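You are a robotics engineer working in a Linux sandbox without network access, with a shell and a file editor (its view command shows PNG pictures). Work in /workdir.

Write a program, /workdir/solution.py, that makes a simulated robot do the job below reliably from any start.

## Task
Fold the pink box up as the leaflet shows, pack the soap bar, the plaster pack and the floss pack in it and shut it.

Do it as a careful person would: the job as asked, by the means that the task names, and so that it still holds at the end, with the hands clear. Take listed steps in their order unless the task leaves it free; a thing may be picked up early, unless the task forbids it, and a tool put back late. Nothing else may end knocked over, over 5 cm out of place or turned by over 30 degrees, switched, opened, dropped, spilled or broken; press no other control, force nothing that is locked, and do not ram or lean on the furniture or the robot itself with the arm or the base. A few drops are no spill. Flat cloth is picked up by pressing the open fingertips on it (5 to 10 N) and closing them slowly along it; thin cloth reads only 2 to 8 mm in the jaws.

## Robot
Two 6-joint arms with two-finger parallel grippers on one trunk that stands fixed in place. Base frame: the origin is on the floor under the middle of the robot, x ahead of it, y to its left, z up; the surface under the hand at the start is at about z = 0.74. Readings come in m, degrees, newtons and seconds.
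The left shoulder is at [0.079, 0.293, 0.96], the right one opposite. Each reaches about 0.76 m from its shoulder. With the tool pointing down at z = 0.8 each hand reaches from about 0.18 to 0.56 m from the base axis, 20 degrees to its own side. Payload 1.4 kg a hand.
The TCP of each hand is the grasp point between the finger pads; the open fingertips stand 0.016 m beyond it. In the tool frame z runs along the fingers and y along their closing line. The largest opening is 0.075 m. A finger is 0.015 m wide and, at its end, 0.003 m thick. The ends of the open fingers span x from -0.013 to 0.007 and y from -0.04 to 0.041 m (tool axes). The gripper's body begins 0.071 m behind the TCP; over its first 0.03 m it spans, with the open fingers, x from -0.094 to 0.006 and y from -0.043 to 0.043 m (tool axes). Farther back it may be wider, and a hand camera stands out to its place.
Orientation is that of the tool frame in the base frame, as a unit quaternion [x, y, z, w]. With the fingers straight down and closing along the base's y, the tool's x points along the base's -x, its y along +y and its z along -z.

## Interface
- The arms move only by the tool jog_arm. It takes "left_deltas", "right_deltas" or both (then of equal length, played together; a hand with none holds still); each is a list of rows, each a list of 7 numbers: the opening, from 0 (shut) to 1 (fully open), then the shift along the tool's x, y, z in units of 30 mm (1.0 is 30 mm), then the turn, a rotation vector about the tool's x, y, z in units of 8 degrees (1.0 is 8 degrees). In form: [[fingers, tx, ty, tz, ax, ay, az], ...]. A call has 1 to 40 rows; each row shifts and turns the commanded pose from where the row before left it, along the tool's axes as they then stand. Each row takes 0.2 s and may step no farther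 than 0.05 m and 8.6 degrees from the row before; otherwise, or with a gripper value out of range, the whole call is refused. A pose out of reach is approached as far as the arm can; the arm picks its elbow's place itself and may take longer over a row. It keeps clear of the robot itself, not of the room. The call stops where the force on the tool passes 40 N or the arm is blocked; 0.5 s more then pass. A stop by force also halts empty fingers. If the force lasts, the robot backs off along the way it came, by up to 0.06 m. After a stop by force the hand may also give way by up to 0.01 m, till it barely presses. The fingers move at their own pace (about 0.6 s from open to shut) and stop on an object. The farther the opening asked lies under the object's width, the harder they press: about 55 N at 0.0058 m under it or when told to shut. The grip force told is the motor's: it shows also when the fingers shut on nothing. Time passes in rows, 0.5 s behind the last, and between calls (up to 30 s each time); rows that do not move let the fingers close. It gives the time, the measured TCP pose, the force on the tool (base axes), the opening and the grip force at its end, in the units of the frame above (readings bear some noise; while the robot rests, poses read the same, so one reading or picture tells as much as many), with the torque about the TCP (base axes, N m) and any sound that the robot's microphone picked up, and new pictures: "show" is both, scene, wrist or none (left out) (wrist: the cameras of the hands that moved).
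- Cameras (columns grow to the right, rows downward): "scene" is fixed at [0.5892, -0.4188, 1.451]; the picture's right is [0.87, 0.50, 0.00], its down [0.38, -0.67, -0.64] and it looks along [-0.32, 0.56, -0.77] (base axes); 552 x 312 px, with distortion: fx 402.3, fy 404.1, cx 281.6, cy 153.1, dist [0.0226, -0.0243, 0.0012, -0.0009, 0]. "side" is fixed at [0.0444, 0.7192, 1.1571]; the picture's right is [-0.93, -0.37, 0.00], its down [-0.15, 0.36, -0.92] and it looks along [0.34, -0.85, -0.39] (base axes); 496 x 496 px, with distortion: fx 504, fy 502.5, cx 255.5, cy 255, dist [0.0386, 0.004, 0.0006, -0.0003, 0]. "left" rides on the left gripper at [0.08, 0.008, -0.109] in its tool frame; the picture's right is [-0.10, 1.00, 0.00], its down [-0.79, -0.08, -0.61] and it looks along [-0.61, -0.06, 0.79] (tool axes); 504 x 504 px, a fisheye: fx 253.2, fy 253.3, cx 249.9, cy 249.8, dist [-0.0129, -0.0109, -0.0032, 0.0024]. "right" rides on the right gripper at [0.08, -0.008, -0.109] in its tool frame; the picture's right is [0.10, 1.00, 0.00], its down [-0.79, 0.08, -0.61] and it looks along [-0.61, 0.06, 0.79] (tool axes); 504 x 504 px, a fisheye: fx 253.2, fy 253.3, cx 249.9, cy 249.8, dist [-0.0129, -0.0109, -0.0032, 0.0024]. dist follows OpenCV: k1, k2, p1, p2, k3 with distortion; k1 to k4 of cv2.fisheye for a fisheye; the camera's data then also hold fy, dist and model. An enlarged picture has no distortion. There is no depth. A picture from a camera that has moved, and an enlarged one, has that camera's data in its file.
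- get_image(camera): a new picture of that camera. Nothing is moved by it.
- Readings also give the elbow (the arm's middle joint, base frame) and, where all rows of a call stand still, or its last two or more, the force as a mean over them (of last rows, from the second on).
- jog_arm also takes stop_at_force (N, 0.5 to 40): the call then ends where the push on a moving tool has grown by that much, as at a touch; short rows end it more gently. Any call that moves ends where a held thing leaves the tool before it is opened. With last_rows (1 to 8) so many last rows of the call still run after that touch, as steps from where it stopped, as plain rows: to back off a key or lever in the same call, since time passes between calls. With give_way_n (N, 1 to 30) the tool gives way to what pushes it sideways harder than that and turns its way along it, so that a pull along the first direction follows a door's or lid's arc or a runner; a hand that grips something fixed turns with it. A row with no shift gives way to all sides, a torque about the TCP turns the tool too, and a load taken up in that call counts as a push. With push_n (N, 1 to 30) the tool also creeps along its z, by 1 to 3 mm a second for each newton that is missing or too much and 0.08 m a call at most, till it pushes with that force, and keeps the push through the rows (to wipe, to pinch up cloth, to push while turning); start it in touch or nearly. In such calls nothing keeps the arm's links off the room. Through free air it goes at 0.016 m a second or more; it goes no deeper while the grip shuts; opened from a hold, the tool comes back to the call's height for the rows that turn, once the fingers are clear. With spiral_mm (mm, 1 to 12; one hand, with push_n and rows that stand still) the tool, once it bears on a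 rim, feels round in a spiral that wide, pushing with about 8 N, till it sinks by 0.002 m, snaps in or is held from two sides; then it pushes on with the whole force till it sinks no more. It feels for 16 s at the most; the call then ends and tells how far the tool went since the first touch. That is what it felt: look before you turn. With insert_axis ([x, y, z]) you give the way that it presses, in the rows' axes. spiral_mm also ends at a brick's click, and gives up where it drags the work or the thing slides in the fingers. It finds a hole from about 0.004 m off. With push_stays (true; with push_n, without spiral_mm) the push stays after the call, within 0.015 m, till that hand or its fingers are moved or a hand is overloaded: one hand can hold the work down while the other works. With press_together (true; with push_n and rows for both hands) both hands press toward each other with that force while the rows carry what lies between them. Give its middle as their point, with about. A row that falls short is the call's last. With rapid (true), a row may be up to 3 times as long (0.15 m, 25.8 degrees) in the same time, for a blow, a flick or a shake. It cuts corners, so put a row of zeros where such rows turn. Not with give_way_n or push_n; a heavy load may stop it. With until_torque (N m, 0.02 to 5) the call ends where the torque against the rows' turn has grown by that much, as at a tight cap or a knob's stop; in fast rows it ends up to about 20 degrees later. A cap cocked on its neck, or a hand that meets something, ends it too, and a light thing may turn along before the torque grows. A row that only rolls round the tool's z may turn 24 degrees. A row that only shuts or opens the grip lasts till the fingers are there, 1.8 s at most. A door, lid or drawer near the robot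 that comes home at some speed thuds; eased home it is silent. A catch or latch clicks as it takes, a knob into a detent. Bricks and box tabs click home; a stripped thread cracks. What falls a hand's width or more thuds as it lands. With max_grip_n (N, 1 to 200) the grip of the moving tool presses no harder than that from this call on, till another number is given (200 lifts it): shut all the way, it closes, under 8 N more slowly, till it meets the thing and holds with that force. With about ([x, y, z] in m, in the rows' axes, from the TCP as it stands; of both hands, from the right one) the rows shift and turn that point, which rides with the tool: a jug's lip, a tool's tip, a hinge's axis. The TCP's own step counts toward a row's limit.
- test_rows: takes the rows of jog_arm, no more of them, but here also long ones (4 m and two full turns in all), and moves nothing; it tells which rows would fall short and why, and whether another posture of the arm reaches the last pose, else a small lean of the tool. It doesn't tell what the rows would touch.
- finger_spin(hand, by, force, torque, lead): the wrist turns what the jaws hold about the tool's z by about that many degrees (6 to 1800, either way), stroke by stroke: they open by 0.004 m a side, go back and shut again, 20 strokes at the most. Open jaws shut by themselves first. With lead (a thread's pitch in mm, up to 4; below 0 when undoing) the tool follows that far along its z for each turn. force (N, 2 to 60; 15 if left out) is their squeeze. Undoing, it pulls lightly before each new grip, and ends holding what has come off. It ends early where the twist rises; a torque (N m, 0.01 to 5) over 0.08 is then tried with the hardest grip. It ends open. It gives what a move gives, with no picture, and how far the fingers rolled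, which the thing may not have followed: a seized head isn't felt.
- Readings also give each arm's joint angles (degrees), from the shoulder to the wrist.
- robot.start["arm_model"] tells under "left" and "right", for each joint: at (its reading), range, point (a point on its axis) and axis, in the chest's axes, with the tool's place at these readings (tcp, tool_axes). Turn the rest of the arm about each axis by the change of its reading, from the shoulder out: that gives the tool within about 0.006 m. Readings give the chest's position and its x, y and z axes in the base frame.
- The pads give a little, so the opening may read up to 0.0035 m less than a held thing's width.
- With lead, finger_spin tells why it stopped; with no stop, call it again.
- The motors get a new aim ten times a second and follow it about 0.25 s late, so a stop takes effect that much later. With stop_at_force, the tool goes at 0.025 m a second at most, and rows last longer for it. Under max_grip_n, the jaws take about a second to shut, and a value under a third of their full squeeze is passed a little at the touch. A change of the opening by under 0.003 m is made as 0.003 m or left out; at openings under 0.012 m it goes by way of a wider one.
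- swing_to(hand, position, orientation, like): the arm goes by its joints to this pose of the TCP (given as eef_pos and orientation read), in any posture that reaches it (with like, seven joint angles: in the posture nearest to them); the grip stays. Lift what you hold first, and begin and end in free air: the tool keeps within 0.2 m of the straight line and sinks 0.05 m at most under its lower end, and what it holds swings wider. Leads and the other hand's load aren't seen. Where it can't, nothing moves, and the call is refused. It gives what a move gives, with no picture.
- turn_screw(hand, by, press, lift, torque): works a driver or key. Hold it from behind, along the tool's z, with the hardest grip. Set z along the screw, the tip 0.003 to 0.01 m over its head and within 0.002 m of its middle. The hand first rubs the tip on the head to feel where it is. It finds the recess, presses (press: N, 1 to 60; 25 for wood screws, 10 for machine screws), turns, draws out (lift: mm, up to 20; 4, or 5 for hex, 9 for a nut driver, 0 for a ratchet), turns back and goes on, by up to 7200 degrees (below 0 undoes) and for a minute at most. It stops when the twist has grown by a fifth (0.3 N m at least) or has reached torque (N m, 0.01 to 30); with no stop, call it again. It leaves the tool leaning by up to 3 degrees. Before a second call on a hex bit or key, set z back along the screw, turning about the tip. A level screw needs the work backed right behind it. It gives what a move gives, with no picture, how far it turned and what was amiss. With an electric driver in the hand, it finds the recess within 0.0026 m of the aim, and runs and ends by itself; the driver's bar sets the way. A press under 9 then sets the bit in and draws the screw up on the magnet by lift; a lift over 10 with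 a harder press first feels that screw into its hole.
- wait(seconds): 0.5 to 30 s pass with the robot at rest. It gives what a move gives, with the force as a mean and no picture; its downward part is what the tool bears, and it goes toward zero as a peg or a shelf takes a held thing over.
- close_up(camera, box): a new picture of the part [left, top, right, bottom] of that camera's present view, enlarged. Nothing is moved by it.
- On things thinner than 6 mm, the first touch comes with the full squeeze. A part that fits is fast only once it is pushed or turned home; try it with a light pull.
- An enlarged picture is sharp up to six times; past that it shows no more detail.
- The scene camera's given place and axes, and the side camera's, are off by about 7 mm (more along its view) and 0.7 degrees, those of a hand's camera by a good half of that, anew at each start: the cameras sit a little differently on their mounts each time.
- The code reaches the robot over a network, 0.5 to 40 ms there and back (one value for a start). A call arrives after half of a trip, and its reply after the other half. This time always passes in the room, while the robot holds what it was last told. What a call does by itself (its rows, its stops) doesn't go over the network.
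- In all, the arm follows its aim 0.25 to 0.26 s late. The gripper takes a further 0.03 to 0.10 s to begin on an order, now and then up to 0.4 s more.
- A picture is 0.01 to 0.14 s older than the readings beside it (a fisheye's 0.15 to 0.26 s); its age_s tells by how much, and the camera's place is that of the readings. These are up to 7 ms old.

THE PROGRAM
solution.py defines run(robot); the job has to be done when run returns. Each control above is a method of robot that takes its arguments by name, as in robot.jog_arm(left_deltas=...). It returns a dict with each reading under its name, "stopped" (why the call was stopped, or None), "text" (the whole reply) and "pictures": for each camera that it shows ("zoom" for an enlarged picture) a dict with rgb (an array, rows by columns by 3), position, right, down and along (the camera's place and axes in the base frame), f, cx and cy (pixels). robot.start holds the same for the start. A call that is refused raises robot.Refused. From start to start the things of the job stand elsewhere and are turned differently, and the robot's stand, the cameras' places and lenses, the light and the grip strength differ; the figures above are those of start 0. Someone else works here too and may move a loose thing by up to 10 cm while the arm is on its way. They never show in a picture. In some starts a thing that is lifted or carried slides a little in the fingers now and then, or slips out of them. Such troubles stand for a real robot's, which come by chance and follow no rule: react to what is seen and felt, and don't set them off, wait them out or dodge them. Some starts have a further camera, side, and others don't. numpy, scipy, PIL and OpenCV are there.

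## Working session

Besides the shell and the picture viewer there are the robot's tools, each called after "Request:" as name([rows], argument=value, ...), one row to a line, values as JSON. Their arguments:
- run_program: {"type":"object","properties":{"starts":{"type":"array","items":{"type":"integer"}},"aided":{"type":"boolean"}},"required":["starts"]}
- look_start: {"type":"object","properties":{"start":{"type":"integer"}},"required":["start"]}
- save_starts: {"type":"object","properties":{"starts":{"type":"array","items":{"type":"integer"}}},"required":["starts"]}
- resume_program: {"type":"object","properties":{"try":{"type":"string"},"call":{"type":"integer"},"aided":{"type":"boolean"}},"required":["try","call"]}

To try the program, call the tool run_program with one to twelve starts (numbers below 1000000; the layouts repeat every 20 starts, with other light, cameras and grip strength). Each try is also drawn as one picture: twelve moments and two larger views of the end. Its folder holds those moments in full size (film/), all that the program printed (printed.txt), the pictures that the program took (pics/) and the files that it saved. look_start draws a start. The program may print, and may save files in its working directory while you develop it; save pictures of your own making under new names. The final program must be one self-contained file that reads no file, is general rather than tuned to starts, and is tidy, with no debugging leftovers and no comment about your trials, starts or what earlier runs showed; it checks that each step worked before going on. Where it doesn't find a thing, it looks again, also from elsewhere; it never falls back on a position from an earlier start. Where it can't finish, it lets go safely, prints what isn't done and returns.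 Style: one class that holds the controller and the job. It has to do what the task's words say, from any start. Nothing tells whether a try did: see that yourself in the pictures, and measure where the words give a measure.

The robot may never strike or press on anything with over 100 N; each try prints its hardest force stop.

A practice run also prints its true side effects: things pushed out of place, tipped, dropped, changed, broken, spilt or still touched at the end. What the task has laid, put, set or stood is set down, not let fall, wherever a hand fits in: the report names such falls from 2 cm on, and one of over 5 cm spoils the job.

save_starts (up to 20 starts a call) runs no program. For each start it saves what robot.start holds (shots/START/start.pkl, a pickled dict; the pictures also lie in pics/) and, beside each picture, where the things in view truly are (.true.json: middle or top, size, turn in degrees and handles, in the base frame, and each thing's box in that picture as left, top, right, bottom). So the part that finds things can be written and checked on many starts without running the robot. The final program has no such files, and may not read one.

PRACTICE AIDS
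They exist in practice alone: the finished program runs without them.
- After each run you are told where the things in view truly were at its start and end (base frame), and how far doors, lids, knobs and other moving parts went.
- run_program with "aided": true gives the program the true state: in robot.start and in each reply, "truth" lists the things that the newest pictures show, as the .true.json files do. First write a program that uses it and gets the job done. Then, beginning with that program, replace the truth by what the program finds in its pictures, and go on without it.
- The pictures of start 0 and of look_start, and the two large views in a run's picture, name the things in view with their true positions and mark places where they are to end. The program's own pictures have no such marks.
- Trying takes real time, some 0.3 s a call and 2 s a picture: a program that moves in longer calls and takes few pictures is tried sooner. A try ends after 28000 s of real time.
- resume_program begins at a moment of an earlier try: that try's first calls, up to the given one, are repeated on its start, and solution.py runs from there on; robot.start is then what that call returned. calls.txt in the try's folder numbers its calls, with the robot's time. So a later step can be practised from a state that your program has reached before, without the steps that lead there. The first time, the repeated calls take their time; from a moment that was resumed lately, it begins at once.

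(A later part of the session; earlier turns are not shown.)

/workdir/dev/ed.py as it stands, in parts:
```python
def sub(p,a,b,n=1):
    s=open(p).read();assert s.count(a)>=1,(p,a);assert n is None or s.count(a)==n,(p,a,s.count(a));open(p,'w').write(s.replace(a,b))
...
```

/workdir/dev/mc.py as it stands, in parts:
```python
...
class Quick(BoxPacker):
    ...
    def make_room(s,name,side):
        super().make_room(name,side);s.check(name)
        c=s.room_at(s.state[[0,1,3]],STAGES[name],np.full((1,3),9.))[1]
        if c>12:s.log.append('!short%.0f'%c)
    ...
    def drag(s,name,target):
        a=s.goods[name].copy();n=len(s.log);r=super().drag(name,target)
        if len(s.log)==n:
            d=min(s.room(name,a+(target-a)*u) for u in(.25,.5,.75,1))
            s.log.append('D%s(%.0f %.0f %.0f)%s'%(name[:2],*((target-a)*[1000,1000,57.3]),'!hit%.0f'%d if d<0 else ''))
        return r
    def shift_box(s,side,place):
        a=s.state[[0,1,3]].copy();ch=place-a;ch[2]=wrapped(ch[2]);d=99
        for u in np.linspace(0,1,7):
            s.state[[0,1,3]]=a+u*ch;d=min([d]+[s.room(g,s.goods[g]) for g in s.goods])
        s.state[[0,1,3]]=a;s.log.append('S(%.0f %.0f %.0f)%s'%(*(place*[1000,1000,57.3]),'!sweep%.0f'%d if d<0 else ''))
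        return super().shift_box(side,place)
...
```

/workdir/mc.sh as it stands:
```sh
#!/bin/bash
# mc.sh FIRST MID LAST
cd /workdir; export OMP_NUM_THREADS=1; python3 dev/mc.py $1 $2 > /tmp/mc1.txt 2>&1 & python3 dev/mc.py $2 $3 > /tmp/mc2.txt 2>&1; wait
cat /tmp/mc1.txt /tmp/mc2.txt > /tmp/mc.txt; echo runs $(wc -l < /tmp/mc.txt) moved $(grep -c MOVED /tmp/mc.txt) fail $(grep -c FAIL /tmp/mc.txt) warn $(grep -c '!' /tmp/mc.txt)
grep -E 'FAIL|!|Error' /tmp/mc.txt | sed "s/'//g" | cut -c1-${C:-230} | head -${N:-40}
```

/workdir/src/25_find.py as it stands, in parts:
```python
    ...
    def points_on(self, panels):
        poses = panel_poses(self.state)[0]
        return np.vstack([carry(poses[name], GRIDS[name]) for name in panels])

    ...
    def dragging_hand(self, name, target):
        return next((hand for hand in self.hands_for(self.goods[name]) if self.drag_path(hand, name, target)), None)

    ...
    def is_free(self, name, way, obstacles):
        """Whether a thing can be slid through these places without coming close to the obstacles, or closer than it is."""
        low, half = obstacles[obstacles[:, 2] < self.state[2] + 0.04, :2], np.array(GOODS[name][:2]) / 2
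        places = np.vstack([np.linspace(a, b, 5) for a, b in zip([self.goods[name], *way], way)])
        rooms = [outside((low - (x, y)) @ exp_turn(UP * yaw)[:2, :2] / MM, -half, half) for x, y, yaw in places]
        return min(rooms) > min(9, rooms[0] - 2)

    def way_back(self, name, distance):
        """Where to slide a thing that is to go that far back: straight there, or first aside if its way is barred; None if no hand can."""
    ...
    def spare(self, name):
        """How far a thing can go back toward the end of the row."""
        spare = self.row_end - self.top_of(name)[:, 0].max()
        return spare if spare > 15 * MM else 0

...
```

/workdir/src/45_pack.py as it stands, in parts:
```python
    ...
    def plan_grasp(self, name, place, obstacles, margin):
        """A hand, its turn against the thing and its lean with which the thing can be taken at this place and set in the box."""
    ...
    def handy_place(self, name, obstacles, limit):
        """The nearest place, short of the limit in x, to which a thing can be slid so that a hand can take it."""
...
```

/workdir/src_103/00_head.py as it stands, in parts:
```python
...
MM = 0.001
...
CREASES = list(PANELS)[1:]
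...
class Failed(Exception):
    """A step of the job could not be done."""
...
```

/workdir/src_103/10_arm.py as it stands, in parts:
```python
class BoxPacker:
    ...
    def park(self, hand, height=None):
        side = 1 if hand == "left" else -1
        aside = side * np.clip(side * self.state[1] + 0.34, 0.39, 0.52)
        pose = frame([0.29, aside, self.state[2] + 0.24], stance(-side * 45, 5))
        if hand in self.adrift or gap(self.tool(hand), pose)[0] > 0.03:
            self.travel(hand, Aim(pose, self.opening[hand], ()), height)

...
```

```bash
cd /workdir && cat src/25_find.py
```

```text
    # ---------------------------------------------------------------- finding things

    def match_box(self, views, middle, yaws, span):
        def faces_at(yaw):
            shape = self.state[:SHAPE].copy()
            shape[BOX] = *middle, yaw
            return box_faces(shape)

        return match("box", views, faces_at, middle, yaws, span, 0.4, 4 * MM)

    def search_blank(self, views, degrees):
        """Place (x, y, yaw) of the flat blank anywhere before the robot, with its yaw between these degrees."""
        middle, yaws = np.array([0.38, 0, TABLE]), np.radians(np.arange(*degrees, 4))
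        return best_match(self.match_box(views, middle, yaws, 0.32), middle, yaws, 4 * MM)[0]

    def search_box(self, views):
        """Take the box to stand at the place near its last one that fits the views best."""
        for span, turns in ((0.12, np.arange(-36, 37, 6)), (0.03, np.arange(-6, 7, 3))):
            middle, yaws = self.state[:3].copy(), self.state[3] + np.radians(turns)
            self.state[[0, 1, 3]] = best_match(self.match_box(views, middle, yaws, span), middle, yaws, 4 * MM)[0]
        self.unsettle(8, 4)

    def search_good(self, name, views, near=None, span=0.12):
        """Place (x, y, yaw) of a thing to pack, anywhere or near a place, and its score."""
        height = self.state[2] + GOODS[name][2] * MM * (1 if name == "floss pack" else 0.5)
        place, span = (np.array([0.5, 0, 0]), 0.45) if near is None else (near, span)
        for step, turns in ((3 * MM, np.arange(-90, 90, 10)), (2 * MM, np.arange(-12, 13, 4)), (MM, np.arange(-4, 5))):
            middle, yaws = np.r_[place[:2], height], place[2] + np.radians(turns)
            scores = match(name, views, lambda yaw: block_faces(name, (*middle[:2], yaw), self.state[2]), middle, yaws, span, 0.07, step)
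            (place, score), span = best_match(scores, middle, yaws, step), 0.03 if step > 2 * MM else 0.01
        return place, score

    def overlook(self):
        """A picture from each hand's camera, taken high over its end of the box."""
        for end, along in ((-1, -90), (1, 170)):
            hand, (x, y, _) = self.hand_at(end), carry(box_frame(self.state), along * MM * Y)
            pose = self.leaning(hand, frame([np.clip(x, 0.3, 0.5) + 0.05, y, self.state[2] + 0.24], stance(0, 5)))
            self.travel(hand, Aim(pose, OPENING, ()), ALOFT)
        return {hand: self.view(hand).picture for hand in HANDS}

    def try_blank(self, place, pictures):
        """Fit the blank to the hands' pictures from this place, with nothing else known. Returns the misfit that is left."""
        self.state, self.covariance = first_belief(place)
        self.unsettle(15, 3)
        for pair in 2 * list(pictures.items()):
            self.fit_picture(*pair)
        return np.mean([misfit(self.placed(*pair), self.state).sum() for pair in pictures.items()])

    def find_blank(self):
        """Find the flat blank, and see from above which way round it lies."""
        self.state, self.covariance = first_belief()
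        for hand in HANDS:
            self.park(hand)
        views = [self.view(name) for name in ("scene", *HANDS)]
        for _ in range(2):
            self.state, self.covariance = first_belief(self.search_blank(views, (-90, 270)))
            pictures = self.overlook()
            views += [self.placed(*pair) for pair in pictures.items()]
            places = [self.search_blank(views, degrees) for degrees in ((-90, 90), (90, 270))]
            miss = self.try_blank(min(places, key=lambda place: self.try_blank(place, pictures)), pictures)
            self.unsettle(3, 1)
            for hand in HANDS:
                self.park(hand, ALOFT)
            if miss < 0.02:
                return
        raise Failed("the flat pink box is not in sight")

    def find_box(self, groups):
        """Find the box from above with both hands' cameras, and see how these groups of its creases stand. Returns the worse misfit."""
        pictures = self.overlook()
        self.search_box([self.placed(*pair) for pair in pictures.items()])
        for _ in range(2):
            for names in groups:
                self.choose_angles(names, [self.placed(*pair) for pair in pictures.items()])
            self.unsettle(3, 1.5)
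            for pair in pictures.items():
                self.fit_picture(*pair)
        misses = [misfit(self.placed(*pair), self.state).sum() for pair in pictures.items()]
        self.unsettle(2, 1)
        for hand in HANDS:
            self.park(hand, ALOFT)
        if min(misses) > 0.15:
            raise Failed("the box is not in sight")
        return max(misses)

    def look_down(self, hand, x, y):
        """A view of the table around a place from above."""
        pose = self.leaning(hand, frame([x - 0.1, y, self.state[2] + 0.24], stance(0, 10)))
        self.travel(hand, Aim(pose, OPENING, ()), ALOFT)
        return self.look(hand)

    def find_goods(self, names):
        """Look the table over with both hands' cameras for these things."""
        for x, spots in ((0.48, (0.22, 0.02)), (0.56, (0.32, 0.12)), (0.4, (0.32, 0.1))):
            views = []
            for hand, side in zip(HANDS, (1, -1)):
                views += [self.look_down(hand, x, side * y) for y in spots]
                self.park(hand, ALOFT)
            found = {name: self.search_good(name, views) for name in names}
            self.goods.update({name: place for name, (place, score) in found.items() if score > 1.3})
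            names = [name for name, (_, score) in found.items() if score <= 1.3]
            if not names:
                return
        raise Failed(f"the {names[0]} is not in sight")

    def find_table_edge(self):
        """The table's near edge is the last dark line across the picture before the box."""
        picture = self.view("scene").picture
        self.fit_picture("scene", picture)
        middle, cells, step = np.array([0.3, 0, self.state[2]]), 200, 2 * MM
        rgb = balanced(overhead(self.placed("scene", picture), middle, cells, step))
        pale, light = np.abs(rgb - 1).max(-1) < 0.15, rgb.mean(-1)
        drop = pale[4:-2] & pale[6:] & (light[:-6] < 0.85 * light[4:-2]) & (light[:-6] > 0)
        places = middle[0] + (np.arange(len(drop)) - cells) * step
        lines = places[(drop.sum(1) > 50) & (places < self.state[0] - 0.08)]
        self.table_edge = lines.max() if len(lines) else self.state[0] - 0.13

    def survey(self):
        self.find_table_edge()
        self.find_goods(list(GOODS))
        self.row_end = max(self.top_of(name)[:, 0].max() for name in GOODS)

    # ---------------------------------------------------------------- making room

    def top_of(self, name, place=None):
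        """Points on the top of a thing to pack, where it lies or at another place."""
        x, y, yaw = self.goods[name] if place is None else place
        shares = np.linspace(-0.5, 0.5, 5)
        points = np.array(list(product(shares, shares, [1]))) * GOODS[name] * MM
        return carry(frame([x, y, self.state[2]], exp_turn(UP * yaw)), points)

    def points_on(self, panels):
        poses = panel_poses(self.state)[0]
        return np.vstack([carry(poses[name], GRIDS[name]) for name in panels])

    def obstacles(self, but):
        """Points on the robot's plate, on the box and on the things to pack, but for one."""
        tops = [self.top_of(name, place) for name, place in {**self.goods, **self.packed}.items() if name != but]
        return np.vstack([ROBOT_PLATE, self.points_on(CREASES), *tops])

    @staticmethod
    def leeway(aim, points):
        """How far (mm) the points stay from the hand."""
        local, half = carry(np.linalg.inv(aim.pose), points) / MM, aim.width / 2
        blocks = [(-18, 7, half + 5, -1, 16), (-33, 7, half + 8, -18, -1), (-48, 7, half + 14, -30, -18), (-62, 7, half + 19, -42, -30),
                  (-94, 7, max(half + 24, 43), -86, -42), (-75, -13, 31, -190, -86), (-90, 5, 55, -250, -190), (-15, 110, 27, -141, -97)]
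        return min(outside(local, (x0, -y, z0), (x1, y, z1)) for x0, x1, y, z0, z1 in blocks)

    def over_good(self, place, yaw, lean, height, width, force=None):
        """Aim that puts the fingertips at a height over a place on the table."""
        axes, point = stance(np.degrees(yaw), lean), np.r_[place[:2], self.state[2] + height * MM]
        return Aim(frame(point - axes @ TIP * MM, axes), width, () if force is None else [(force, point)])

    def foot(self, hand):
        return self.forward(hand, self.joints[hand])[1][0][:2]

    def hands_for(self, place):
        return sorted(HANDS, key=lambda hand: np.linalg.norm(place[:2] - self.foot(hand)))

    def go_over(self, hand, aim):
        """Bring one hand over the things to pack, with the other out of the way."""
        self.park(HANDS[hand == "left"])
        self.travel(hand, aim)

    def sight(self, hand, name, sure=False):
        """Look at a thing from close by. Returns whether it lies where it was thought to; if that is sure, it is not searched for."""
        known = self.goods[name]
        place, score = self.search_good(name, [self.look(hand)], known, 0.03 if sure else 0.12)
        if score < 0.65:
            if not sure:
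                self.park(hand, ALOFT)
                self.find_goods([name])
            return sure
        place[2] = known[2] + wrapped(place[2] - known[2], np.pi / 2 if name == "floss pack" else np.pi)
        self.goods[name] = place
        return np.linalg.norm(place[:2] - known[:2]) < 12 * MM and abs(place[2] - known[2]) < 0.2

    def drag_path(self, hand, name, target):
        """Aims that slide a thing to the target with two fingertips on its top; None if there are none."""
        start, obstacles = self.goods[name], self.obstacles(name)
        way, out = target - start, start[:2] - self.foot(hand)
        push = 2.5 * np.r_[way[:2], 0] / max(np.linalg.norm(way[:2]), 0.03)

        def step(share, aside):
            yaw = np.arctan2(out[1], out[0]) + aside + (share - 0.2) * 1.35 * way[2]
            for lean in range(20, 48, 3):
                aim = self.over_good(start + share * way, yaw, lean, GOODS[name][2], GOODS[name][1] - 14, push * (share > 0) - 7 * UP)
                if self.within_reach(hand, [aim, drawn_back(aim, -15), drawn_back(aim, -10, 15)], 20):
                    return aim if min(self.leeway(drawn_back(aim, 0, up), obstacles) for up in (0, 50, 100, 150)) > 4 else None
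            return None

        for aside in np.radians(ASIDES):
            path = list(takewhile(bool, (step(share, aside) for share in np.linspace(0, 1, 6))))
            if len(path) == 6:
                return path
        return None

    def dragging_hand(self, name, target):
        return next((hand for hand in self.hands_for(self.goods[name]) if self.drag_path(hand, name, target)), None)

    def drag(self, name, target):
        """Slide a thing to the target (x, y, yaw); it is left alone if it is found to lie elsewhere than was thought."""
        hand = self.dragging_hand(name, target)
        if hand is None:
            raise Failed(f"the {name} is out of reach")
        self.go_over(hand, drawn_back(self.drag_path(hand, name, target)[0], 35, 25)._replace(width=OPENING))
        path = self.sight(hand, name) and self.drag_path(hand, name, target)
        if path:
            self.move(hand, [drawn_back(path[0], 0, 10)], 15)
            self.settle(hand, drawn_back(path[0], 0, 10), 1.5 * MM)
            if self.move(hand, [drawn_back(path[0], 0)] + path, 8):
                lag = np.clip((path[-1].pose - self.tool(hand))[:3, 3] * (1, 1, 0), -12 * MM, 12 * MM)
                with suppress(Failed):
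                    self.move(hand, [path[-1]._replace(pose=frame(lag, np.eye(3)) @ path[-1].pose)], 8)
            self.goods[name] = np.r_[carry(self.tool(hand), TIP * MM)[:2], target[2]]
            self.ease(hand, 12)
            self.move(hand, [drawn_back(Aim(self.tool(hand), OPENING, ()), 30, 20)])
            self.sight(hand, name)
        return hand

    def is_free(self, name, way, obstacles):
        """Whether a thing can be slid through these places without coming close to the obstacles, or closer than it is."""
        low, half = obstacles[obstacles[:, 2] < self.state[2] + 0.04, :2], np.array(GOODS[name][:2]) / 2
        places = np.vstack([np.linspace(a, b, 5) for a, b in zip([self.goods[name], *way], way)])
        rooms = [outside((low - (x, y)) @ exp_turn(UP * yaw)[:2, :2] / MM, -half, half) for x, y, yaw in places]
        return min(rooms) > min(9, rooms[0] - 2)

    def way_back(self, name, distance):
        """Where to slide a thing that is to go that far back: straight there, or first aside if its way is barred; None if no hand can."""
        obstacles = self.obstacles(name)
        for aside in sorted(range(-150, 151, 15), key=abs):
            way = [self.goods[name] + aside * MM * Y + back * X for back in (0, distance)][aside == 0:]
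            if self.is_free(name, way, obstacles) and self.dragging_hand(name, way[0]):
                return way[0]
        return None

    def standing_at(self, site):
        """The box's x, y and yaw in the room for a site, whose y counts toward the lid and whose yaw brings the lid nearer."""
        x, y, yaw = site
        return np.array([x, y, yaw] if self.state[HANDED] > 0 else [x, -y, np.pi - yaw])

    def room_at(self, place, stage, points):
        """How far (mm) the points are from the box's footprint at a place, and how much too near the robot it is."""
        box = box_frame([place[0], place[1], 0, place[2], self.state[HANDED]])
        local = carry(np.linalg.inv(box), points)[:, :2] / MM
        short = max(max(least, self.table_edge) - carry(box, np.r_[point, 0] * MM)[0] for point, least in stage.outposts)
        return min(outside(local, *corners) for corners in stage.footprint), max(short / MM, 0)

    def spare(self, name):
        """How far a thing can go back toward the end of the row."""
        spare = self.row_end - self.top_of(name)[:, 0].max()
        return spare if spare > 15 * MM else 0

    def make_room(self, name, side):
        """Slide the box by a side (0: flat) to where a stage of the work has room, and first push back what lies in the way."""
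        stage = STAGES[name]
        lined_up = np.vstack([self.top_of(good) + self.spare(good) * X for good in self.goods] + [np.full((1, 3), 9.0)])

        def cost(place):
            room, short = self.room_at(place, stage, lined_up)
            miss = place - self.standing_at((stage.x, stage.y, stage.swing * (place[0] - 0.32)))
            miss[2] = wrapped(miss[2])
            return np.square([*(miss / (0.02, 0.025, 0.03 if stage.swing else 0.09)), max(14 - room, 0) / 4, short / 2]).sum()

        yaws = np.radians(np.arange(0, 15) if stage.swing else np.arange(-8, 11, 2))
        sites = product(stage.x + np.arange(-0.05, 0.061, 0.005), stage.y + np.arange(-0.03, 0.031, 0.015), yaws)
        best = min(map(self.standing_at, sites), key=cost)
        for good in list(self.goods):
            for _ in range(4):
                room = self.room_at(best, stage, self.top_of(good))[0]
                if room < 8 and self.spare(good):
                    target = self.way_back(good, min(self.spare(good), (25 - room) * MM))
                    if target is None:
                        raise Failed("no way back")
                    self.park(self.drag(good, target))
        for _ in range(2):
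            if cost(self.state[[0, 1, 3]]) > cost(best) + 3:
                self.park(self.shift_box(side, best) if side else self.drag_blank(best))
        self.site = best

    def keep_site(self):
        """Slide the box back if it has been moved off the place where it is packed and shut."""
        miss = self.state[[0, 1, 3]] - self.site
        if np.linalg.norm(miss[:2]) > 35 * MM or abs(wrapped(miss[2])) > np.radians(4.5):
            self.make_room("lid", 1)
```

```bash
cd /workdir && cat src/45_pack.py src/50_job.py
```

```text
    # ---------------------------------------------------------------- packing

    def in_slot(self, name, lean, height, force=None):
        """Aim over a thing's place in the box; the hand leans less than it is asked to where its camera needs the room."""
        while lean > 8 and self.leeway(self.aim((*SLOTS[name], 7), stance(0, lean)), ROBOT_PLATE) < 9:
            lean -= 4
        return self.aim((*SLOTS[name], height), stance(0, lean), force=force)

    def in_box(self, name):
        """Where a thing lies in the box frame: x and y (mm), and the degrees by which it lies askew."""
        x, y, _ = carry(np.linalg.inv(box_frame(self.state)), self.top_of(name).mean(0)) / MM
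        return np.array([x, y, np.degrees(wrapped(self.goods[name][2] - self.state[3], np.pi))])

    def is_inside(self, name):
        return np.abs(self.in_box(name)[:2]).max() < 65

    def agape(self, name):
        return GOODS[name][1] + (12 if self.is_inside(name) else 23)

    def plan_grasp(self, name, place, obstacles, margin):
        """A hand, its turn against the thing and its lean with which the thing can be taken at this place and set in the box."""
        width = self.agape(name)
        for lean, hand in product((20, 15, 25, 30), self.hands_for(place)):
            out = np.r_[unit(place[:2] - self.foot(hand)), 0]
            facing = np.pi * (out @ exp_turn(UP * place[2]) @ X < 0)
            for turned in (facing, facing + np.pi):
                aims = [self.over_good(place + out * margin * MM, place[2] + turned + np.radians(skewed), lean, height, width)
                        for height in (4, 72, 38, 100, 125, 150) for skewed in (-margin / 2, margin / 2)]
                if (self.within_reach(hand, aims[:4] + [self.in_slot(name, lean, height) for height in (7, 72)])
                        and min(self.leeway(aim, obstacles) for aim in aims) > 2 + margin / 3):
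                    return hand, turned, lean
        return None

    def handy_place(self, name, obstacles, limit):
        """The nearest place, short of the limit in x, to which a thing can be slid so that a hand can take it."""
        def free(place):
            return self.top_of(name, place)[:, 0].max() < limit - MM and self.is_free(name, [place], present)

        start, present = self.goods[name], self.obstacles(name)
        if not self.dragging_hand(name, start):
            raise Failed("untouchable")
        moves = np.array(list(product(np.arange(-150, 46, 15) * MM, np.arange(-180, 181, 30) * MM, np.radians(ASIDES))))
        places = list(filter(free, start + sorted(moves, key=lambda move: np.linalg.norm(move * (0.7, 1, 0.1)))))
        for margin, place in product((15, 7), places):
            if self.plan_grasp(name, place, obstacles, margin) and self.dragging_hand(name, place):
                return place
        for place in start + np.array([(-45, 0, 0), (-30, 30, 0), (-30, -30, 0)]) * MM:
            if free(place) and self.dragging_hand(name, place):
                return place
        raise Failed(f"there is no place at which the {name} could be taken")

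    def bring_within_reach(self):
        """Slide those things nearer that could not be taken where they lie once the lid is up."""
        for name in sorted(self.goods, key=lambda name: abs(self.goods[name][1] - self.state[1])):
            for _ in range(3):
                lying = self.state.copy()
                for crease, degrees in {"back wall": 42, "lid": 4, **{bend.panel: bend.rest[2] for bend in BENDS}}.items():
                    self.state[FOLD[crease]] = np.radians(degrees)
                obstacles, self.state = self.obstacles(name), lying
                if self.plan_grasp(name, self.goods[name], obstacles, 5) is None:
                    self.drag(name, self.handy_place(name, obstacles, self.row_end + 6 * MM))

    def over_grasp(self, name, turned, lean, height):
        place = self.goods[name]
        return self.over_good(place, place[2] + turned, lean, height + 3 * self.is_inside(name), self.agape(name))

    def hover(self, name, hand, turned, lean):
        """Bring the hand over a thing. Returns whether it still lies there."""
        self.go_over(hand, self.over_grasp(name, turned, lean, 72)._replace(width=OPENING))
        return self.sight(hand, name, self.is_inside(name))

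    def grasp(self, name, hand, turned, lean):
        """Take a thing across its width. Returns whether the fingers hold it."""
        high, above, down = (self.over_grasp(name, turned, lean, height) for height in (66, 30, 4))
        if not self.within_reach(hand, [high, above, down]):
            return False
        self.move(hand, [high, above], 20)
        self.settle(hand, above, 1.5 * MM)
        self.move(hand, [down], 8)
        self.settle(hand, down, 1.5 * MM)
        if gap(self.tool(hand), down.pose)[0] < 8 * MM and abs(self.jaws(hand, 0, 10) - GOODS[name][1] - 2) < 9:
            self.carried = hand, down._replace(width=0)
            return True
        self.jaws(hand, down.width)
        self.ease(hand, 70)
        return False

    def carry_path(self, name, hand, turned, lean):
        """The lowest way from where a thing is held to over its place in the box that keeps the hand off the lid."""
        place, box, obstacles = self.goods[name], box_frame(self.state), self.obstacles(name)
        yaw, end = place[2] + turned, self.in_slot(name, lean, 72)
        twist = wrapped(np.arctan2(box[1, 0], box[0, 0]) - yaw)
        ways = [[self.over_good(place, yaw, lean, 72, 0),
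                 self.over_good(place[:2] - max(self.in_box(name)[1] - level, 0) * MM * box[:2, 1], yaw + share * twist, lean, height, 0)]
                for height, level, share in product((72, 95), (40, 10), (0.2, 0, 0.4))]
        for way in ways + [[self.over_good(place, yaw, lean, height, 0) for height in (72, 210)] + [self.in_slot(name, lean, 210)]]:
            with suppress(Failed):
                poses = [self.leaning(hand, aim.pose) for aim in way] + [end.pose]
                passed = [Aim(between(a, b, part), 50, ()) for a, b in zip(poses, poses[1:]) for part in np.linspace(0.1, 1, 10)]
                room = min(self.leeway(aim, obstacles) for aim in passed)
                if room > (8 if len(way) == 2 else 0) and self.within_reach(hand, passed[2::3]):
                    return [Aim(pose, 0, ()) for pose in poses]
        raise Failed(f"there is no free way to carry the {name}")

    def put_in(self, name, hand, turned, lean):
        """Carry the held thing over the far side, set it down in the box and see where it has come to lie."""
        width = self.width(hand)
        if self.move(hand, self.carry_path(name, hand, turned, lean), 20) and self.width(hand) > width - 6:
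            self.look(hand)
            over = self.in_slot(name, lean, 35)
            if self.move(hand, [self.in_slot(name, lean, 66), over], 12):
                self.settle(hand, over, 1.5 * MM)
                self.move(hand, [self.in_slot(name, lean, 7, force=-1.5 * UP)], 6)
        held = self.width(hand) > width - 6
        self.jaws(hand, width + 8)
        self.carried = None
        self.goods[name] = np.r_[carry(self.tool(hand), TIP * MM)[:2], self.state[3]]
        here = Aim(self.tool(hand), width + 8, ())
        way_up = drawn_back(here, 0, 3), drawn_back(here, 0, 75), drawn_back(here, 0, 90)._replace(width=OPENING)
        self.move(hand, [self.adapted(hand, aim) for aim in way_up], 15)
        self.sight(hand, name, held and self.is_inside(name))

    def pack_good(self, name):
        """Put a thing in the box. Where it comes to lie off its place, it is taken up again, twice at the most."""
        corrections, limit = 0, self.row_end + 6 * MM
        for _ in range(10):
            obstacles, far_end = self.obstacles(name), self.top_of(name)[:, 0].max()
            plan = self.plan_grasp(name, self.goods[name], obstacles, 0) if far_end < limit else None
            if self.is_inside(name):
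                if plan is None or corrections == 2 or (np.abs(self.in_box(name) - (*SLOTS[name], 0)) < (6, 9, 12)).all():
                    self.packed[name] = self.goods.pop(name)
                    return
                corrections += 1
            if plan is None:
                self.drag(name, self.handy_place(name, obstacles, limit))
            elif self.hover(name, *plan):
                if self.grasp(name, *plan):
                    self.put_in(name, *plan)
                elif not self.is_inside(name):
                    limit = min(limit, max(far_end - 5 * MM, self.row_end - 30 * MM))
        raise Failed(f"the {name} cannot be packed")

    def pack(self):
        self.keep_site()
        for name in GOODS:
            if name in self.goods:
                self.pack_good(name)

    # ---------------------------------------------------------------- the job

    def set_up(self):
        self.find_blank()
        self.calibrate()
        self.survey()

    def back_off(self):
        """Set down what is carried, let go of the box and park the hands."""
        self.wait(0.5)
        if self.carried:
            (hand, aim), self.carried = self.carried, None
            self.travel(hand, aim, 72)
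        for hand in HANDS:
            self.let_go(hand, self.width(hand) + 15)
        for hand in HANDS:
            self.park(hand, ALOFT)

    def attempt(self, step, creases):
        """Do a step, and after a mishap find the box again and begin the step anew. Returns whether it got done."""
        for number in range(TRIES + 1):
            try:
                if number:
                    self.back_off()
                if number == TRIES:
                    break
                if number and step != self.set_up:
                    self.find_box(creases)
                step()
                return True
            except (Failed, self.robot.Refused) as trouble:
                print(f"Mishap: {trouble}.")
        return False

    def steps(self):
        """The steps of the job, each with the groups of creases that a mishap in it may leave at unknown angles."""
        sides, ears, wings = ([[name] for name in CREASES if name.endswith(kind)] for kind in ("side", "ear", ("wing", "flap")))
        lid = [["back wall", "lid"], ["flap"]]
        return [("find the box and the things", self.set_up, []),
                ("fold the sides up", self.fold_sides, sides),
                ("fold the ears in", self.fold_ears, ears),
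                ("roll the front wall", self.fold_front, [["front wall", "inner wall"]]),
                ("raise the back wall", self.raise_back, lid),
                ("fold the lid's wings and flap in", self.fold_lid, lid[:1] + wings),
                ("pack the things", self.pack, lid),
                ("shut the lid", self.shut, lid)]

    def do_job(self):
        steps = self.steps()
        for number, (_, step, creases) in enumerate(steps):
            if not self.attempt(step, creases):
                print("Not done:", "; ".join(words for words, _, _ in steps[number:]) + ".")
                return
        print("The box is folded, packed and shut.")


def run(robot):
    BoxPacker(robot).do_job()
```

```bash
cd /workdir && sed -n 1,200p src/30_fold.py
```

```text
    # ---------------------------------------------------------------- folding

    def calibrate(self):
        """Show the blank to each hand's camera from the postures in which the hand will work."""
        views = [((20, 30, 105), 40, 15), ((0, 60, 55), 90, 25), ((-50, -20, 55), 90, 20), ((60, 0, 55), 80, 30), ((0, 40, 65), 0, 10)]
        for end in (1, -1):
            hand = self.hand_at(end)
            for number, ((x, y, z), yaw, lean) in enumerate(views):
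                aims = [self.aim((x + out, end * y, z), stance(-end * yaw, lean), OPENING) for out in range(0, 100, 10)]
                aim = next((aim for aim in aims if self.leeway(aim, ROBOT_PLATE) > 14), aims[-1])
                self.travel(hand, aim._replace(pose=self.leaning(hand, aim.pose)), 60)
                picture = self.view(hand).picture
                if number < 3:
                    self.find_fingertips(hand, picture)
                self.look(hand, self.placed(hand, picture))
            self.park(hand)

    def press_on(self, end, x, y, force=21):
        """Hold the card down on the table with the shut fingers of the hand at that end, turned so that it keeps off the robot."""
        hand, point = self.hand_at(end), np.array([x, y, 3])
        for axes in [stance(-end * yaw, 33) for yaw in (90, 100, 110)]:
            if self.clear_of_robot(hand, self.aim(point, axes, OPENING, force=-force * UP), 0):
                break
        for share in (1, 0.75):
            self.travel(hand, self.aim(point - 55 * axes[:, 2], axes))
            self.look(hand)
            self.move(hand, [self.aim(point - 12 * axes[:, 2], axes)], 20)
            if self.move(hand, [self.aim(point, axes), self.aim(point, axes, force=-share * force * UP)], 10):
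                return
        raise Failed(f"the {hand} hand cannot hold the card down")

    def pinch_lean(self, hand, name, edge, yaw, width, least):
        """The least lean with which the hand can pinch up this edge; None if there is none."""
        outward = crease_of(name)[1]
        outer, inside = round(outward @ turn(UP, yaw) @ Y), edge + (4 - width) * outward + 3 * UP
        for lean in range(least, 40, 5):
            aims = [self.aim(inside + (8, 0, up), stance(yaw, lean, outer * roll), width, -outer)
                    for roll, up in ((-3, 18), (-3, -10), (32, 0))]
            if self.within_reach(hand, aims):
                return lean
        return None

    def pinch_lift(self, hand, name, edge, yaw, width, least_lean):
        """Pinch a lying panel's edge against a fingertip pressed on the card, and roll the hand to lift it."""
        hinge, outward = crease_of(name)
        width, squeeze = (61, 24) if name.endswith("side") and self.angle(name) > 5.5 else (width, 17)
        outer, beyond, tight = round(outward @ turn(UP, yaw) @ Y), edge + 4 * outward, (edge - hinge) @ outward - 12
        inside, lean = beyond - width * outward + 3 * UP, self.pinch_lean(hand, name, edge, yaw, width, least_lean)
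        if lean is None:
            raise Failed(f"the {name} is out of reach")
        level = stance(yaw, lean, -outer * 2.8)
        self.travel(hand, self.aim(beyond + 14 * UP, level, width, outer))
        self.look(hand)
        poised = self.aim(beyond + 7 * UP, level, width, outer)
        self.move(hand, [poised])
        self.settle(hand, poised)
        for down in [slant * X - UP for slant in (0, 0.15, 0.3, 0.4)]:
            landed = self.aim(inside, level, width, -outer, 20 * down, -6 * UP)
            if self.clear_of_robot(hand, landed):
                break
        if self.move(hand, [self.aim(beyond, level, width, outer, -3 * UP), landed], 6):
            width = self.jaws(hand, tight, squeeze)
            inside = np.r_[self.fingertip(hand, -outer)[:2], 3]
            for roll, seconds in ((11, 2.5), (21, 2), (29, 1)):
                rolled = self.aim(inside, stance(yaw, lean, outer * roll), width, -outer, 24 * down, 4 * UP)
                if hand not in self.adrift and self.width(hand) > tight + 3 and self.move(hand, [rolled._replace(width=tight)], 10):
                    self.wait(seconds)
        if hand in self.adrift:
            self.opening[hand] = min(self.width(hand), OPENING)
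        self.let_go(hand, self.width(hand) + 14, 0, 40)

    def folded(self, name, point):
        """Where a point of the flat blank now is in the box frame."""
        return carry(np.linalg.inv(box_frame(self.state)) @ panel_poses(self.state)[0][name], np.multiply(point, MM)) / MM

    def start_fold(self, hand, names, edge, yaw, width, least_lean=0):
        """Pinch up the lying panels, of which the last bears the edge, until the edge stays off the table."""
        outer = round(crease_of(names[-1])[1] @ turn(UP, yaw) @ Y)
        for _ in range(6):
            if self.folded(names[-1], edge)[2] <= 13.5:
                self.pinch_lift(hand, names[-1], edge, yaw, width, least_lean)
                for name in names:
                    self.expect(name, self.angle(name) + 8 / len(names), 10 / len(names))
                self.unsettle(8, 3)
                above = self.aim(edge + 55 * UP, stance(yaw, 22), OPENING, outer)
                self.travel(hand, above._replace(pose=self.leaning(hand, above.pose)), 50)
                self.look(hand)
        if self.folded(names[-1], edge)[2] <= 13.5:
            raise Failed(f"the {names[-1]} does not come off the table")

    def overfold(self, hand, side):
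        """Push a started side over past upright with the pad of the outer finger, so that its crease sets."""
        name, edge, outward = SIDE[side] + " side", SIDE_EDGE * (side, 1, 1), side * X
        length = (edge - crease_of(name)[0]) @ outward
        hinge = edge - length * outward
        axes = stance(90, self.pinch_lean(hand, name, edge, 90, 70, 28) or 28)

        def place(angle):
            c, s = polar(angle)
            if angle <= 90:
                return hinge + (1.5 + length * c) * outward + max(length * s - 9, 3) * UP
            return hinge + ((length - 9) * c + 1.5 * s) * outward + (1.5 + (length - 9) * s - 1.5 * c) * UP

        def pad(angle, clear=0.0, push=0.0):
            c, s = polar(angle)
            preload = np.clip((70 - angle) / 30, 0, 1)
            force = push * (c * UP - s * outward - preload * (c * outward + s * UP))
            return self.aim(place(angle) + clear * outward, axes, length + 14, -side, force)

        self.travel(hand, pad(self.angle(name), 9))
        self.look(hand)
        self.move(hand, [pad(angle, 0, 4) for angle in np.linspace(self.angle(name), 70, 4)], 6)
        push = 4.0
        for angle in np.r_[np.arange(80, SIDE_TOP, 10), SIDE_TOP, SIDE_TOP]:
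            self.move(hand, [pad(angle, 0, push)], 8)
            c, s = polar(angle)
            lag = (place(angle) - self.fingertip(hand, -side)) @ (c * UP - s * outward)
            push = np.clip(push + 0.12 * lag, 2, 12)
        self.wait(4)
        self.move(hand, [pad(angle) for angle in np.linspace(SIDE_TOP, SIDE_REST, 4)] + [pad(SIDE_REST, 16)], 8)
        self.expect(name, SIDE_REST, 6)

    def fold_side(self, side):
        """Fold a side up from the table, while the other hand holds the base down."""
        name, pusher, holder = SIDE[side] + " side", self.hand_at(-1), self.hand_at(1)
        for allowance in (20, 8):
            if self.angle(name) < SIDE_LEAST:
                self.park(holder)
                self.start_fold(pusher, [name], SIDE_EDGE * (side, 1, 1), 90, 70)
                self.press_on(1, 15 * side, 52)
                self.overfold(pusher, side)
                self.ease(holder, 0, 50)
                self.inspect(pusher, name, SIDE_REST)
                self.park(holder)
            if self.angle(name) < SIDE_LEAST - allowance:
                raise Failed(f"the {name} does not stay up")

    def on_side(self, side, along, height):
        """The point of a side wall's plane at this height."""
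        c, s = polar(self.angle(SIDE[side] + " side"))
        return np.array([side * (86.5 + (height - 1.5) * c / s), along, height])

    def grip_wall(self, hand, point, axes, force=25, width=36):
        """Take a standing wall between the fingers."""
        self.travel(hand, self.aim(point - 40 * axes[:, 2], axes, width))
        self.look(hand)
        self.move(hand, [self.aim(point, axes, width)], 15)
        self.settle(hand, self.aim(point, axes, width), 1.5 * MM)
        if np.linalg.norm(self.fingertip(hand) - point) > 12 or self.jaws(hand, 0, force) < 0.8:
            raise Failed("the wall is not between the fingers")

    def side_grip(self, side, end, along, lean, height):
        """The point and the tool axes with which the hand at that end grips a side."""
        return self.on_side(side, end * along, height), stance(-end * 90, lean, -end * side * (88 - self.angle(SIDE[side] + " side")))

    def hold_upright(self, hand):
        """Grip the near side so that it stands square, and press the box onto the table by it."""
        point, axes = np.array([-86.5, 41, 23]), stance(-90, 34, -4.5)
        self.grip_wall(hand, point, axes, 40, 52)
        self.move(hand, [self.aim(point, axes, force=-20 * UP)], 8)

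    def let_go(self, hand, width=36, back=45, rise=0):
        """Stop pressing, open the fingers and draw them back along their length."""
        self.ease(hand)
        self.jaws(hand, width)
        self.ease(hand, rise, back)

    def lift_off(self, hand):
        """Let go of a side and lift the fingers steeply, so that they do not brush the ear behind them."""
        self.let_go(hand, 36, 8, 40)

    def sliding(self, place, aim):
        """The aim, carried along with the box on its way to a place (x, y, yaw)."""
        start = box_frame(self.state)
        change = place - self.state[[0, 1, 3]]
        change[2] = wrapped(change[2])
        path = []
        for share in np.linspace(0, 1, 7):
            x, y, yaw = self.state[[0, 1, 3]] + share * change
            motion = box_frame([x, y, self.state[2], yaw, self.state[HANDED]]) @ np.linalg.inv(start)
            path.append(Aim(motion @ aim.pose, aim.width, [(force, carry(motion, point)) for force, point in aim.pushes]))
        return path

    def shift_box(self, side, place):
        """Slide the box to a place by a side that stands; by the opposite one if that stands too and is much easier to reach."""
        def room(choice):
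            wall, lean, end = choice
            hand, (point, axes) = self.hand_at(end), self.side_grip(wall, end, 10, lean, 29)
            path = self.sliding(place, self.aim(point - 45 * axes[:, 2], axes))[::3]
            rooms = [self.joint_room(hand, self.reach(hand, aim.pose)) for aim in path]
            return min(20, self.leeway(self.aim(point, axes, 36), lid), *rooms) - 8 * (wall != side)

        lid = self.points_on(("lid", "far wing", "near wing", "flap"))
        walls = [side] + [-side] * int(self.angle(SIDE[-side] + " side") > 60)
        wall, lean, end = max(product(walls, (10, 20, 30), (-1, 1)), key=room)
        hand, (point, axes) = self.hand_at(end), self.side_grip(wall, end, 10, lean, 29)
        self.park(self.hand_at(-end))
        self.grip_wall(hand, point, axes)
        self.move(hand, self.sliding(place, self.aim(point + 2 * UP, axes)), 12)
```

```bash
cd /workdir && grep -n "STAGES" -A14 src/00_head.py | head -60; grep -n "^GOODS\|^SLOTS\|^ASIDES\|^ROBOT_PLATE\|^TRIES" -A2 src/00_head.py; (LIM=60 timeout 570 ./mc.sh 0 30 60)
```

```text
81:STAGES = {
82-    "blank": Stage(0.39, -0.03, [TRAY, FLAT_FRONT, FLAT_WING, FLAT_SIDE], NEAR_WALL + NEAR_EDGE),
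83-    "far side": Stage(0.365, -0.03, [TRAY, FLAT_FRONT, FLAT_WING, FLAT_SIDE], [((-75, -80), 0.22), ((-75, 80), 0.22)]),
84-    "near side": Stage(0.365, -0.03, [TRAY, FLAT_FRONT, FLAT_WING], NEAR_WALL + NEAR_EDGE),
85-    "front": Stage(0.365, -0.03, [TRAY, FLAT_FRONT, FLAT_WING], NEAR_WALL),
86-    "lid": Stage(0.36, -0.05, [TRAY, FLAT_WING, [(0, -90), (115, 250)]], NEAR_WALL + [((0, 0), 0.34), ((0, 300), 0.32)], 2.6),
87-}
88-
89-# The point of the far side's edge that is pinched up (mm), and the degrees to which a side is pushed, at which it
90-# comes to rest, and the least that will do.
91-SIDE_EDGE = np.array([135.4, -55, 0])
92-SIDE_TOP, SIDE_REST, SIDE_LEAST = 143, 78, 74
93-
94-# The strokes that crease the wings and the flap of the raised lid: the point that is gripped (mm), the hand's slant and twist there,
95-# the panel's least angle that the arm can match, and the angles of back wall, lid and panel at the stroke's top and at rest.
65:GOODS = {"soap bar": (78, 50, 20), "plaster pack": (70, 46, 19), "floss pack": (56, 48, 18)}
66:SLOTS = {"soap bar": (0, 38), "plaster pack": (-33, -26), "floss pack": (40, -25)}
67-TABLE = 0.74
68-ALOFT = 220
69:TRIES = 5
70:ASIDES = (0, 20, -20, 40, -40, 60, -60)
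71-TIP = np.array([2, 0, 15.5])
72:ROBOT_PLATE = np.array(list(product([0.15, 0.17], np.arange(-0.45, 0.45, 0.015), [0.8, 0.83, 0.853])))
73-
74-# Where the box best stands for a stage of the work (m; y counts toward its lid), the rectangles that have to be free
runs 60 moved 60 fail 6 warn 0
3 FAIL untouchable [pack, pack_good, handy_place] 2s Dpl(19 0 0) Dfl(65 0 0) S(350 -30 2) S(340 -50 3) MOVED so [-46, 20] to [456, 164]
12 FAIL untouchable [pack, pack_good, handy_place] 2s S(355 -30 4) Dpl(24 0 0) S(340 -50 2) MOVED so [-44, -12] to [461, 143]
17 FAIL untouchable [pack, pack_good, handy_place] 2s Dfl(21 0 0) S(365 -15 4) S(350 -50 5) MOVED so [-51, 56] to [451, 130]
19 FAIL untouchable [pack, pack_good, handy_place] 1s S(355 -45 6) MOVED so [-51, -44] to [448, 161]
27 FAIL untouchable [pack, pack_good, handy_place] 2s Dfl(36 0 0) S(350 0 4) S(340 -30 2) MOVED pl [-33, 77] to [464, 141]
37 FAIL the plaster pack cannot be packed [pack, pack_good] 12s Dfl(21 0 0) S(365 -15 4) S(350 -50 5) MOVED pl [-14, -47] to [496, -73] Dpl(0 0 0) Dpl(0 0 0) Dpl(0 0 0) Dpl(0 0 0) Dpl(0 0 0) Dpl(0 0 0) Dpl(0 0 0) Dpl(0 0 0) Dpl(0 
```

```bash
cd /workdir && cat > /tmp/e1.py <<'EOF'
exec(open('dev/ed.py').read())
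sub(F,'''    def standing_at(self, site):''','''    def push_back(self, name, distance, side):
        """Slide a thing toward the back. Where no hand gets at it, the box is first slid aside by a side, as little as will do."""
        here, box = self.state.copy(), self.points_on(CREASES)
        for aside in np.array(sorted(range(-180, 181, 20), key=abs)) * MM:
            passes = all(self.is_free(good, [place - aside * Y], box) for good, place in self.goods.items())
            if aside == 0 or (side and passes and np.abs(box[:, 1] + aside).max() < WORK_SPAN):
                self.state[1] += aside
                target, self.state = self.way_back(name, distance), here.copy()
                if target is not None:
                    if aside:
                        self.park(self.shift_box(side, here[[0, 1, 3]] + aside * Y))
                    self.park(self.drag(name, target))
                    return
        raise Failed(f"the {name} is out of reach")

    def standing_at(self, site):''')
sub(F,'''                    target = self.way_back(good, min(self.spare(good), (25 - room) * MM))
                    if target is None:
                        raise Failed("no way back")
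                    self.park(self.drag(good, target))
''','''                    self.push_back(good, min(self.spare(good), (25 - room) * MM), side)
''')
sub(H,'''TABLE = 0.74
''','''TABLE = 0.74
WORK_SPAN = 0.3
''')
sub(P,'''        if not self.dragging_hand(name, start):
            raise Failed("untouchable")
''','')
sub(P,'''            if self.plan_grasp(name, place, obstacles, margin) and self.dragging_hand(name, place):''','''            if all(self.plan_grasp(name, place, obstacles, spare) for spare in (margin, 0)) and self.dragging_hand(name, place):''')
sub(P,'''            if plan is None:
                self.drag(name, self.handy_place(name, obstacles, limit))
''','''            if plan is None and self.dragging_hand(name, self.goods[name]):
                self.drag(name, self.handy_place(name, obstacles, limit))
            elif plan is None:
                self.make_room("lid", 1)
''')
EOF
python3 /tmp/e1.py; sed -n 56,80p src/00_head.py; sed -n 200,215p src/30_fold.py; export OMP_NUM_THREADS=1; LIM=100 python3 dev/mc.py 3,12,17 & LIM=100 python3 dev/mc.py 19,27,37; wait
```

```text
        "near wing": ("lid", (-82.2, 0), (0, 1), mirrored(wing)),
        "flap": ("lid", (0, 283.6), (1, 0), symmetric([(76.7, 283.6), (65.2, 324)])),
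    }


PANELS = blank_panels()
CREASES = list(PANELS)[1:]

# Length, width and height of the things to pack, and their places in the box (mm).
GOODS = {"soap bar": (78, 50, 20), "plaster pack": (70, 46, 19), "floss pack": (56, 48, 18)}
SLOTS = {"soap bar": (0, 38), "plaster pack": (-33, -26), "floss pack": (40, -25)}
TABLE = 0.74
WORK_SPAN = 0.3
ALOFT = 220
TRIES = 5
ASIDES = (0, 20, -20, 40, -40, 60, -60)
TIP = np.array([2, 0, 15.5])
ROBOT_PLATE = np.array(list(product([0.15, 0.17], np.arange(-0.45, 0.45, 0.015), [0.8, 0.83, 0.853])))

# Where the box best stands for a stage of the work (m; y counts toward its lid), the rectangles that have to be free
# of things then, the points that have to be over the table and at least so far (m) from the robot, and by how much
# the lid is to be turned toward the robot where the box stands farther out (radians a metre).
Stage = namedtuple("Stage", "x y footprint outposts swing", defaults=[0])
TRAY, FLAT_FRONT = [(-90, -90), (92, 325)], [(-90, -188), (92, 0)]
FLAT_SIDE, FLAT_WING = [(0, -138), (150, 134)], [(0, 136), (123, 277)]
        self.move(hand, self.sliding(place, self.aim(point + 2 * UP, axes)), 12)
        self.state[[0, 1, 3]] = place
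        self.move(hand, [self.aim(point, axes)])
        self.unsettle(4, 2)
        self.let_go(hand)
        self.look(hand)
        return hand

    def drag_blank(self, place):
        """Slide the flat blank to a place with two fingertips on its base."""
        hand, point = self.hands_for(self.state)[0], np.array([0, 0, 3])
        pull = 4 * box_frame(self.state)[:3, :3].T @ unit([*(place[:2] - self.state[:2]), 0])
        for axes in [stance(0, lean) for lean in (24, 18, 12, 6, 0)]:
            path = self.sliding(place, self.aim(point, axes, 70, force=pull - 12 * UP))
            if all(self.clear_of_robot(hand, aim, 12) for aim in path):
                break
19 ok 11s S(355 -45 6) MOVED so [-51, -44] to [448, 161] S(355 -125 6) Dso(0 15 0) Dso(54 0 0) S(345 -50 4)
3 ok 12s Dpl(19 0 0) Dfl(65 0 0) S(350 -30 2) S(340 -50 3) MOVED so [-46, 20] to [456, 164] S(340 -90 3) Dso(46 0 0) S(340 -50 3)
12 ok 13s S(355 -30 4) Dpl(24 0 0) S(340 -50 2) MOVED so [-44, -12] to [461, 143] S(340 -110 2) Dso(44 0 0) S(340 -50 2)
27 ok 15s Dfl(36 0 0) S(350 0 4) S(340 -30 2) MOVED pl [-33, 77] to [464, 141] S(340 10 2) Dpl(33 0 0) S(340 -50 3)
37 ok 4s Dfl(21 0 0) S(365 -15 4) S(350 -50 5) MOVED pl [-14, -47] to [496, -73] Dpl(15 0 0)
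17 ok 10s Dfl(21 0 0) S(365 -15 4) S(350 -50 5) MOVED so [-51, 56] to [451, 130] S(350 -150 5) Dso(54 0 0) S(350 -50 5)
```

```bash
cd /workdir && LIM=120 ./mc.sh 60 180 300
```

```text
Still running in the background as job /tmp/bash_jobs.1000/5c5f31e00bb1 (pid 18629).
```

```bash
cat /tmp/bash_jobs.1000/5c5f31e00bb1/stdout | head -50; sort -k3,3 /tmp/mc.txt | awk '{for(i=1;i<=NF;i++) if($i ~ /^[0-9]+s$/){t=$i+0; if(t>25) print}}' | cut -c1-260 | head
```

```text
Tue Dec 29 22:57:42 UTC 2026
runs 240 moved 240 fail 0 warn 1
227 ok 2s MOVED fl [22, 47] to [477, -131] S(350 0 4)!sweep-3 !near side room -10 S(335 -30 0)!sweep-3 S(340 -20 1)
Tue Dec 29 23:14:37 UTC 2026
211 ok 26s S(375 -30 0) S(395 -30 0) S(410 -50 13) MOVED pl [-50, 48] to [611, -2] Dpl(-60 30 20) Dso(-60 0 20)
253 ok 26s S(375 -30 0) S(395 -30 0) S(410 -50 13) Dfl(-45 -30 -20) MOVED so [-39, -45] to [611, -27] Dso(-45 -30 -40) Dpl(-15 30 -20)
153 ok 27s S(375 -30 0) S(395 -30 0) S(410 -50 13) Dfl(-45 -30 -20) Dso(-105 60 20) MOVED pl [-63, 45] to [581, 179] Dpl(30 30 0)
184 ok 27s S(375 -30 0) S(395 -30 0) S(410 -50 13) Dpl(-120 60 20) Dfl(-90 -30 -20) MOVED so [-40, -23] to [612, 91] Dso(-30 60 20)
244 ok 27s S(375 -30 0) S(395 -30 0) S(410 -50 13) Dpl(-120 60 20) Dfl(-90 -30 -20) MOVED so [-47, 17] to [605, 131] Dso(-30 30 20)
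284 ok 27s S(375 -30 0) S(395 -30 0) S(410 -50 13) Dpl(-120 60 20) MOVED fl [-54, -35] to [607, -145] Dfl(-30 0 -20) Dso(-75 30 20)
93 ok 27s S(375 -30 0) S(395 -30 0) S(410 -50 13) Dfl(-45 -30 -20) Dso(-105 60 20) MOVED pl [-64, 28] to [580, 162] Dpl(45 0 -20)
213 ok 29s S(375 -30 0) S(395 -30 0) S(410 -50 13) Dfl(-45 -30 -20) Dso(-105 60 20) MOVED pl [-22, -78] to [622, 56] Dpl(0 90 -20) Dpl(0 0 0)
264 ok 29s S(375 -30 0) S(395 -30 0) S(410 -50 13) MOVED pl [-65, 10] to [596, 10] Dpl(-45 30 20) Dfl(-90 -30 -20) Dso(-75 30 20)
193 ok 30s S(375 -30 0) S(395 -30 0) S(410 -50 13) Dfl(-45 -30 -20) MOVED so [-47, -14] to [603, 4] Dso(-60 60 20) Dpl(-15 30 -20)
```

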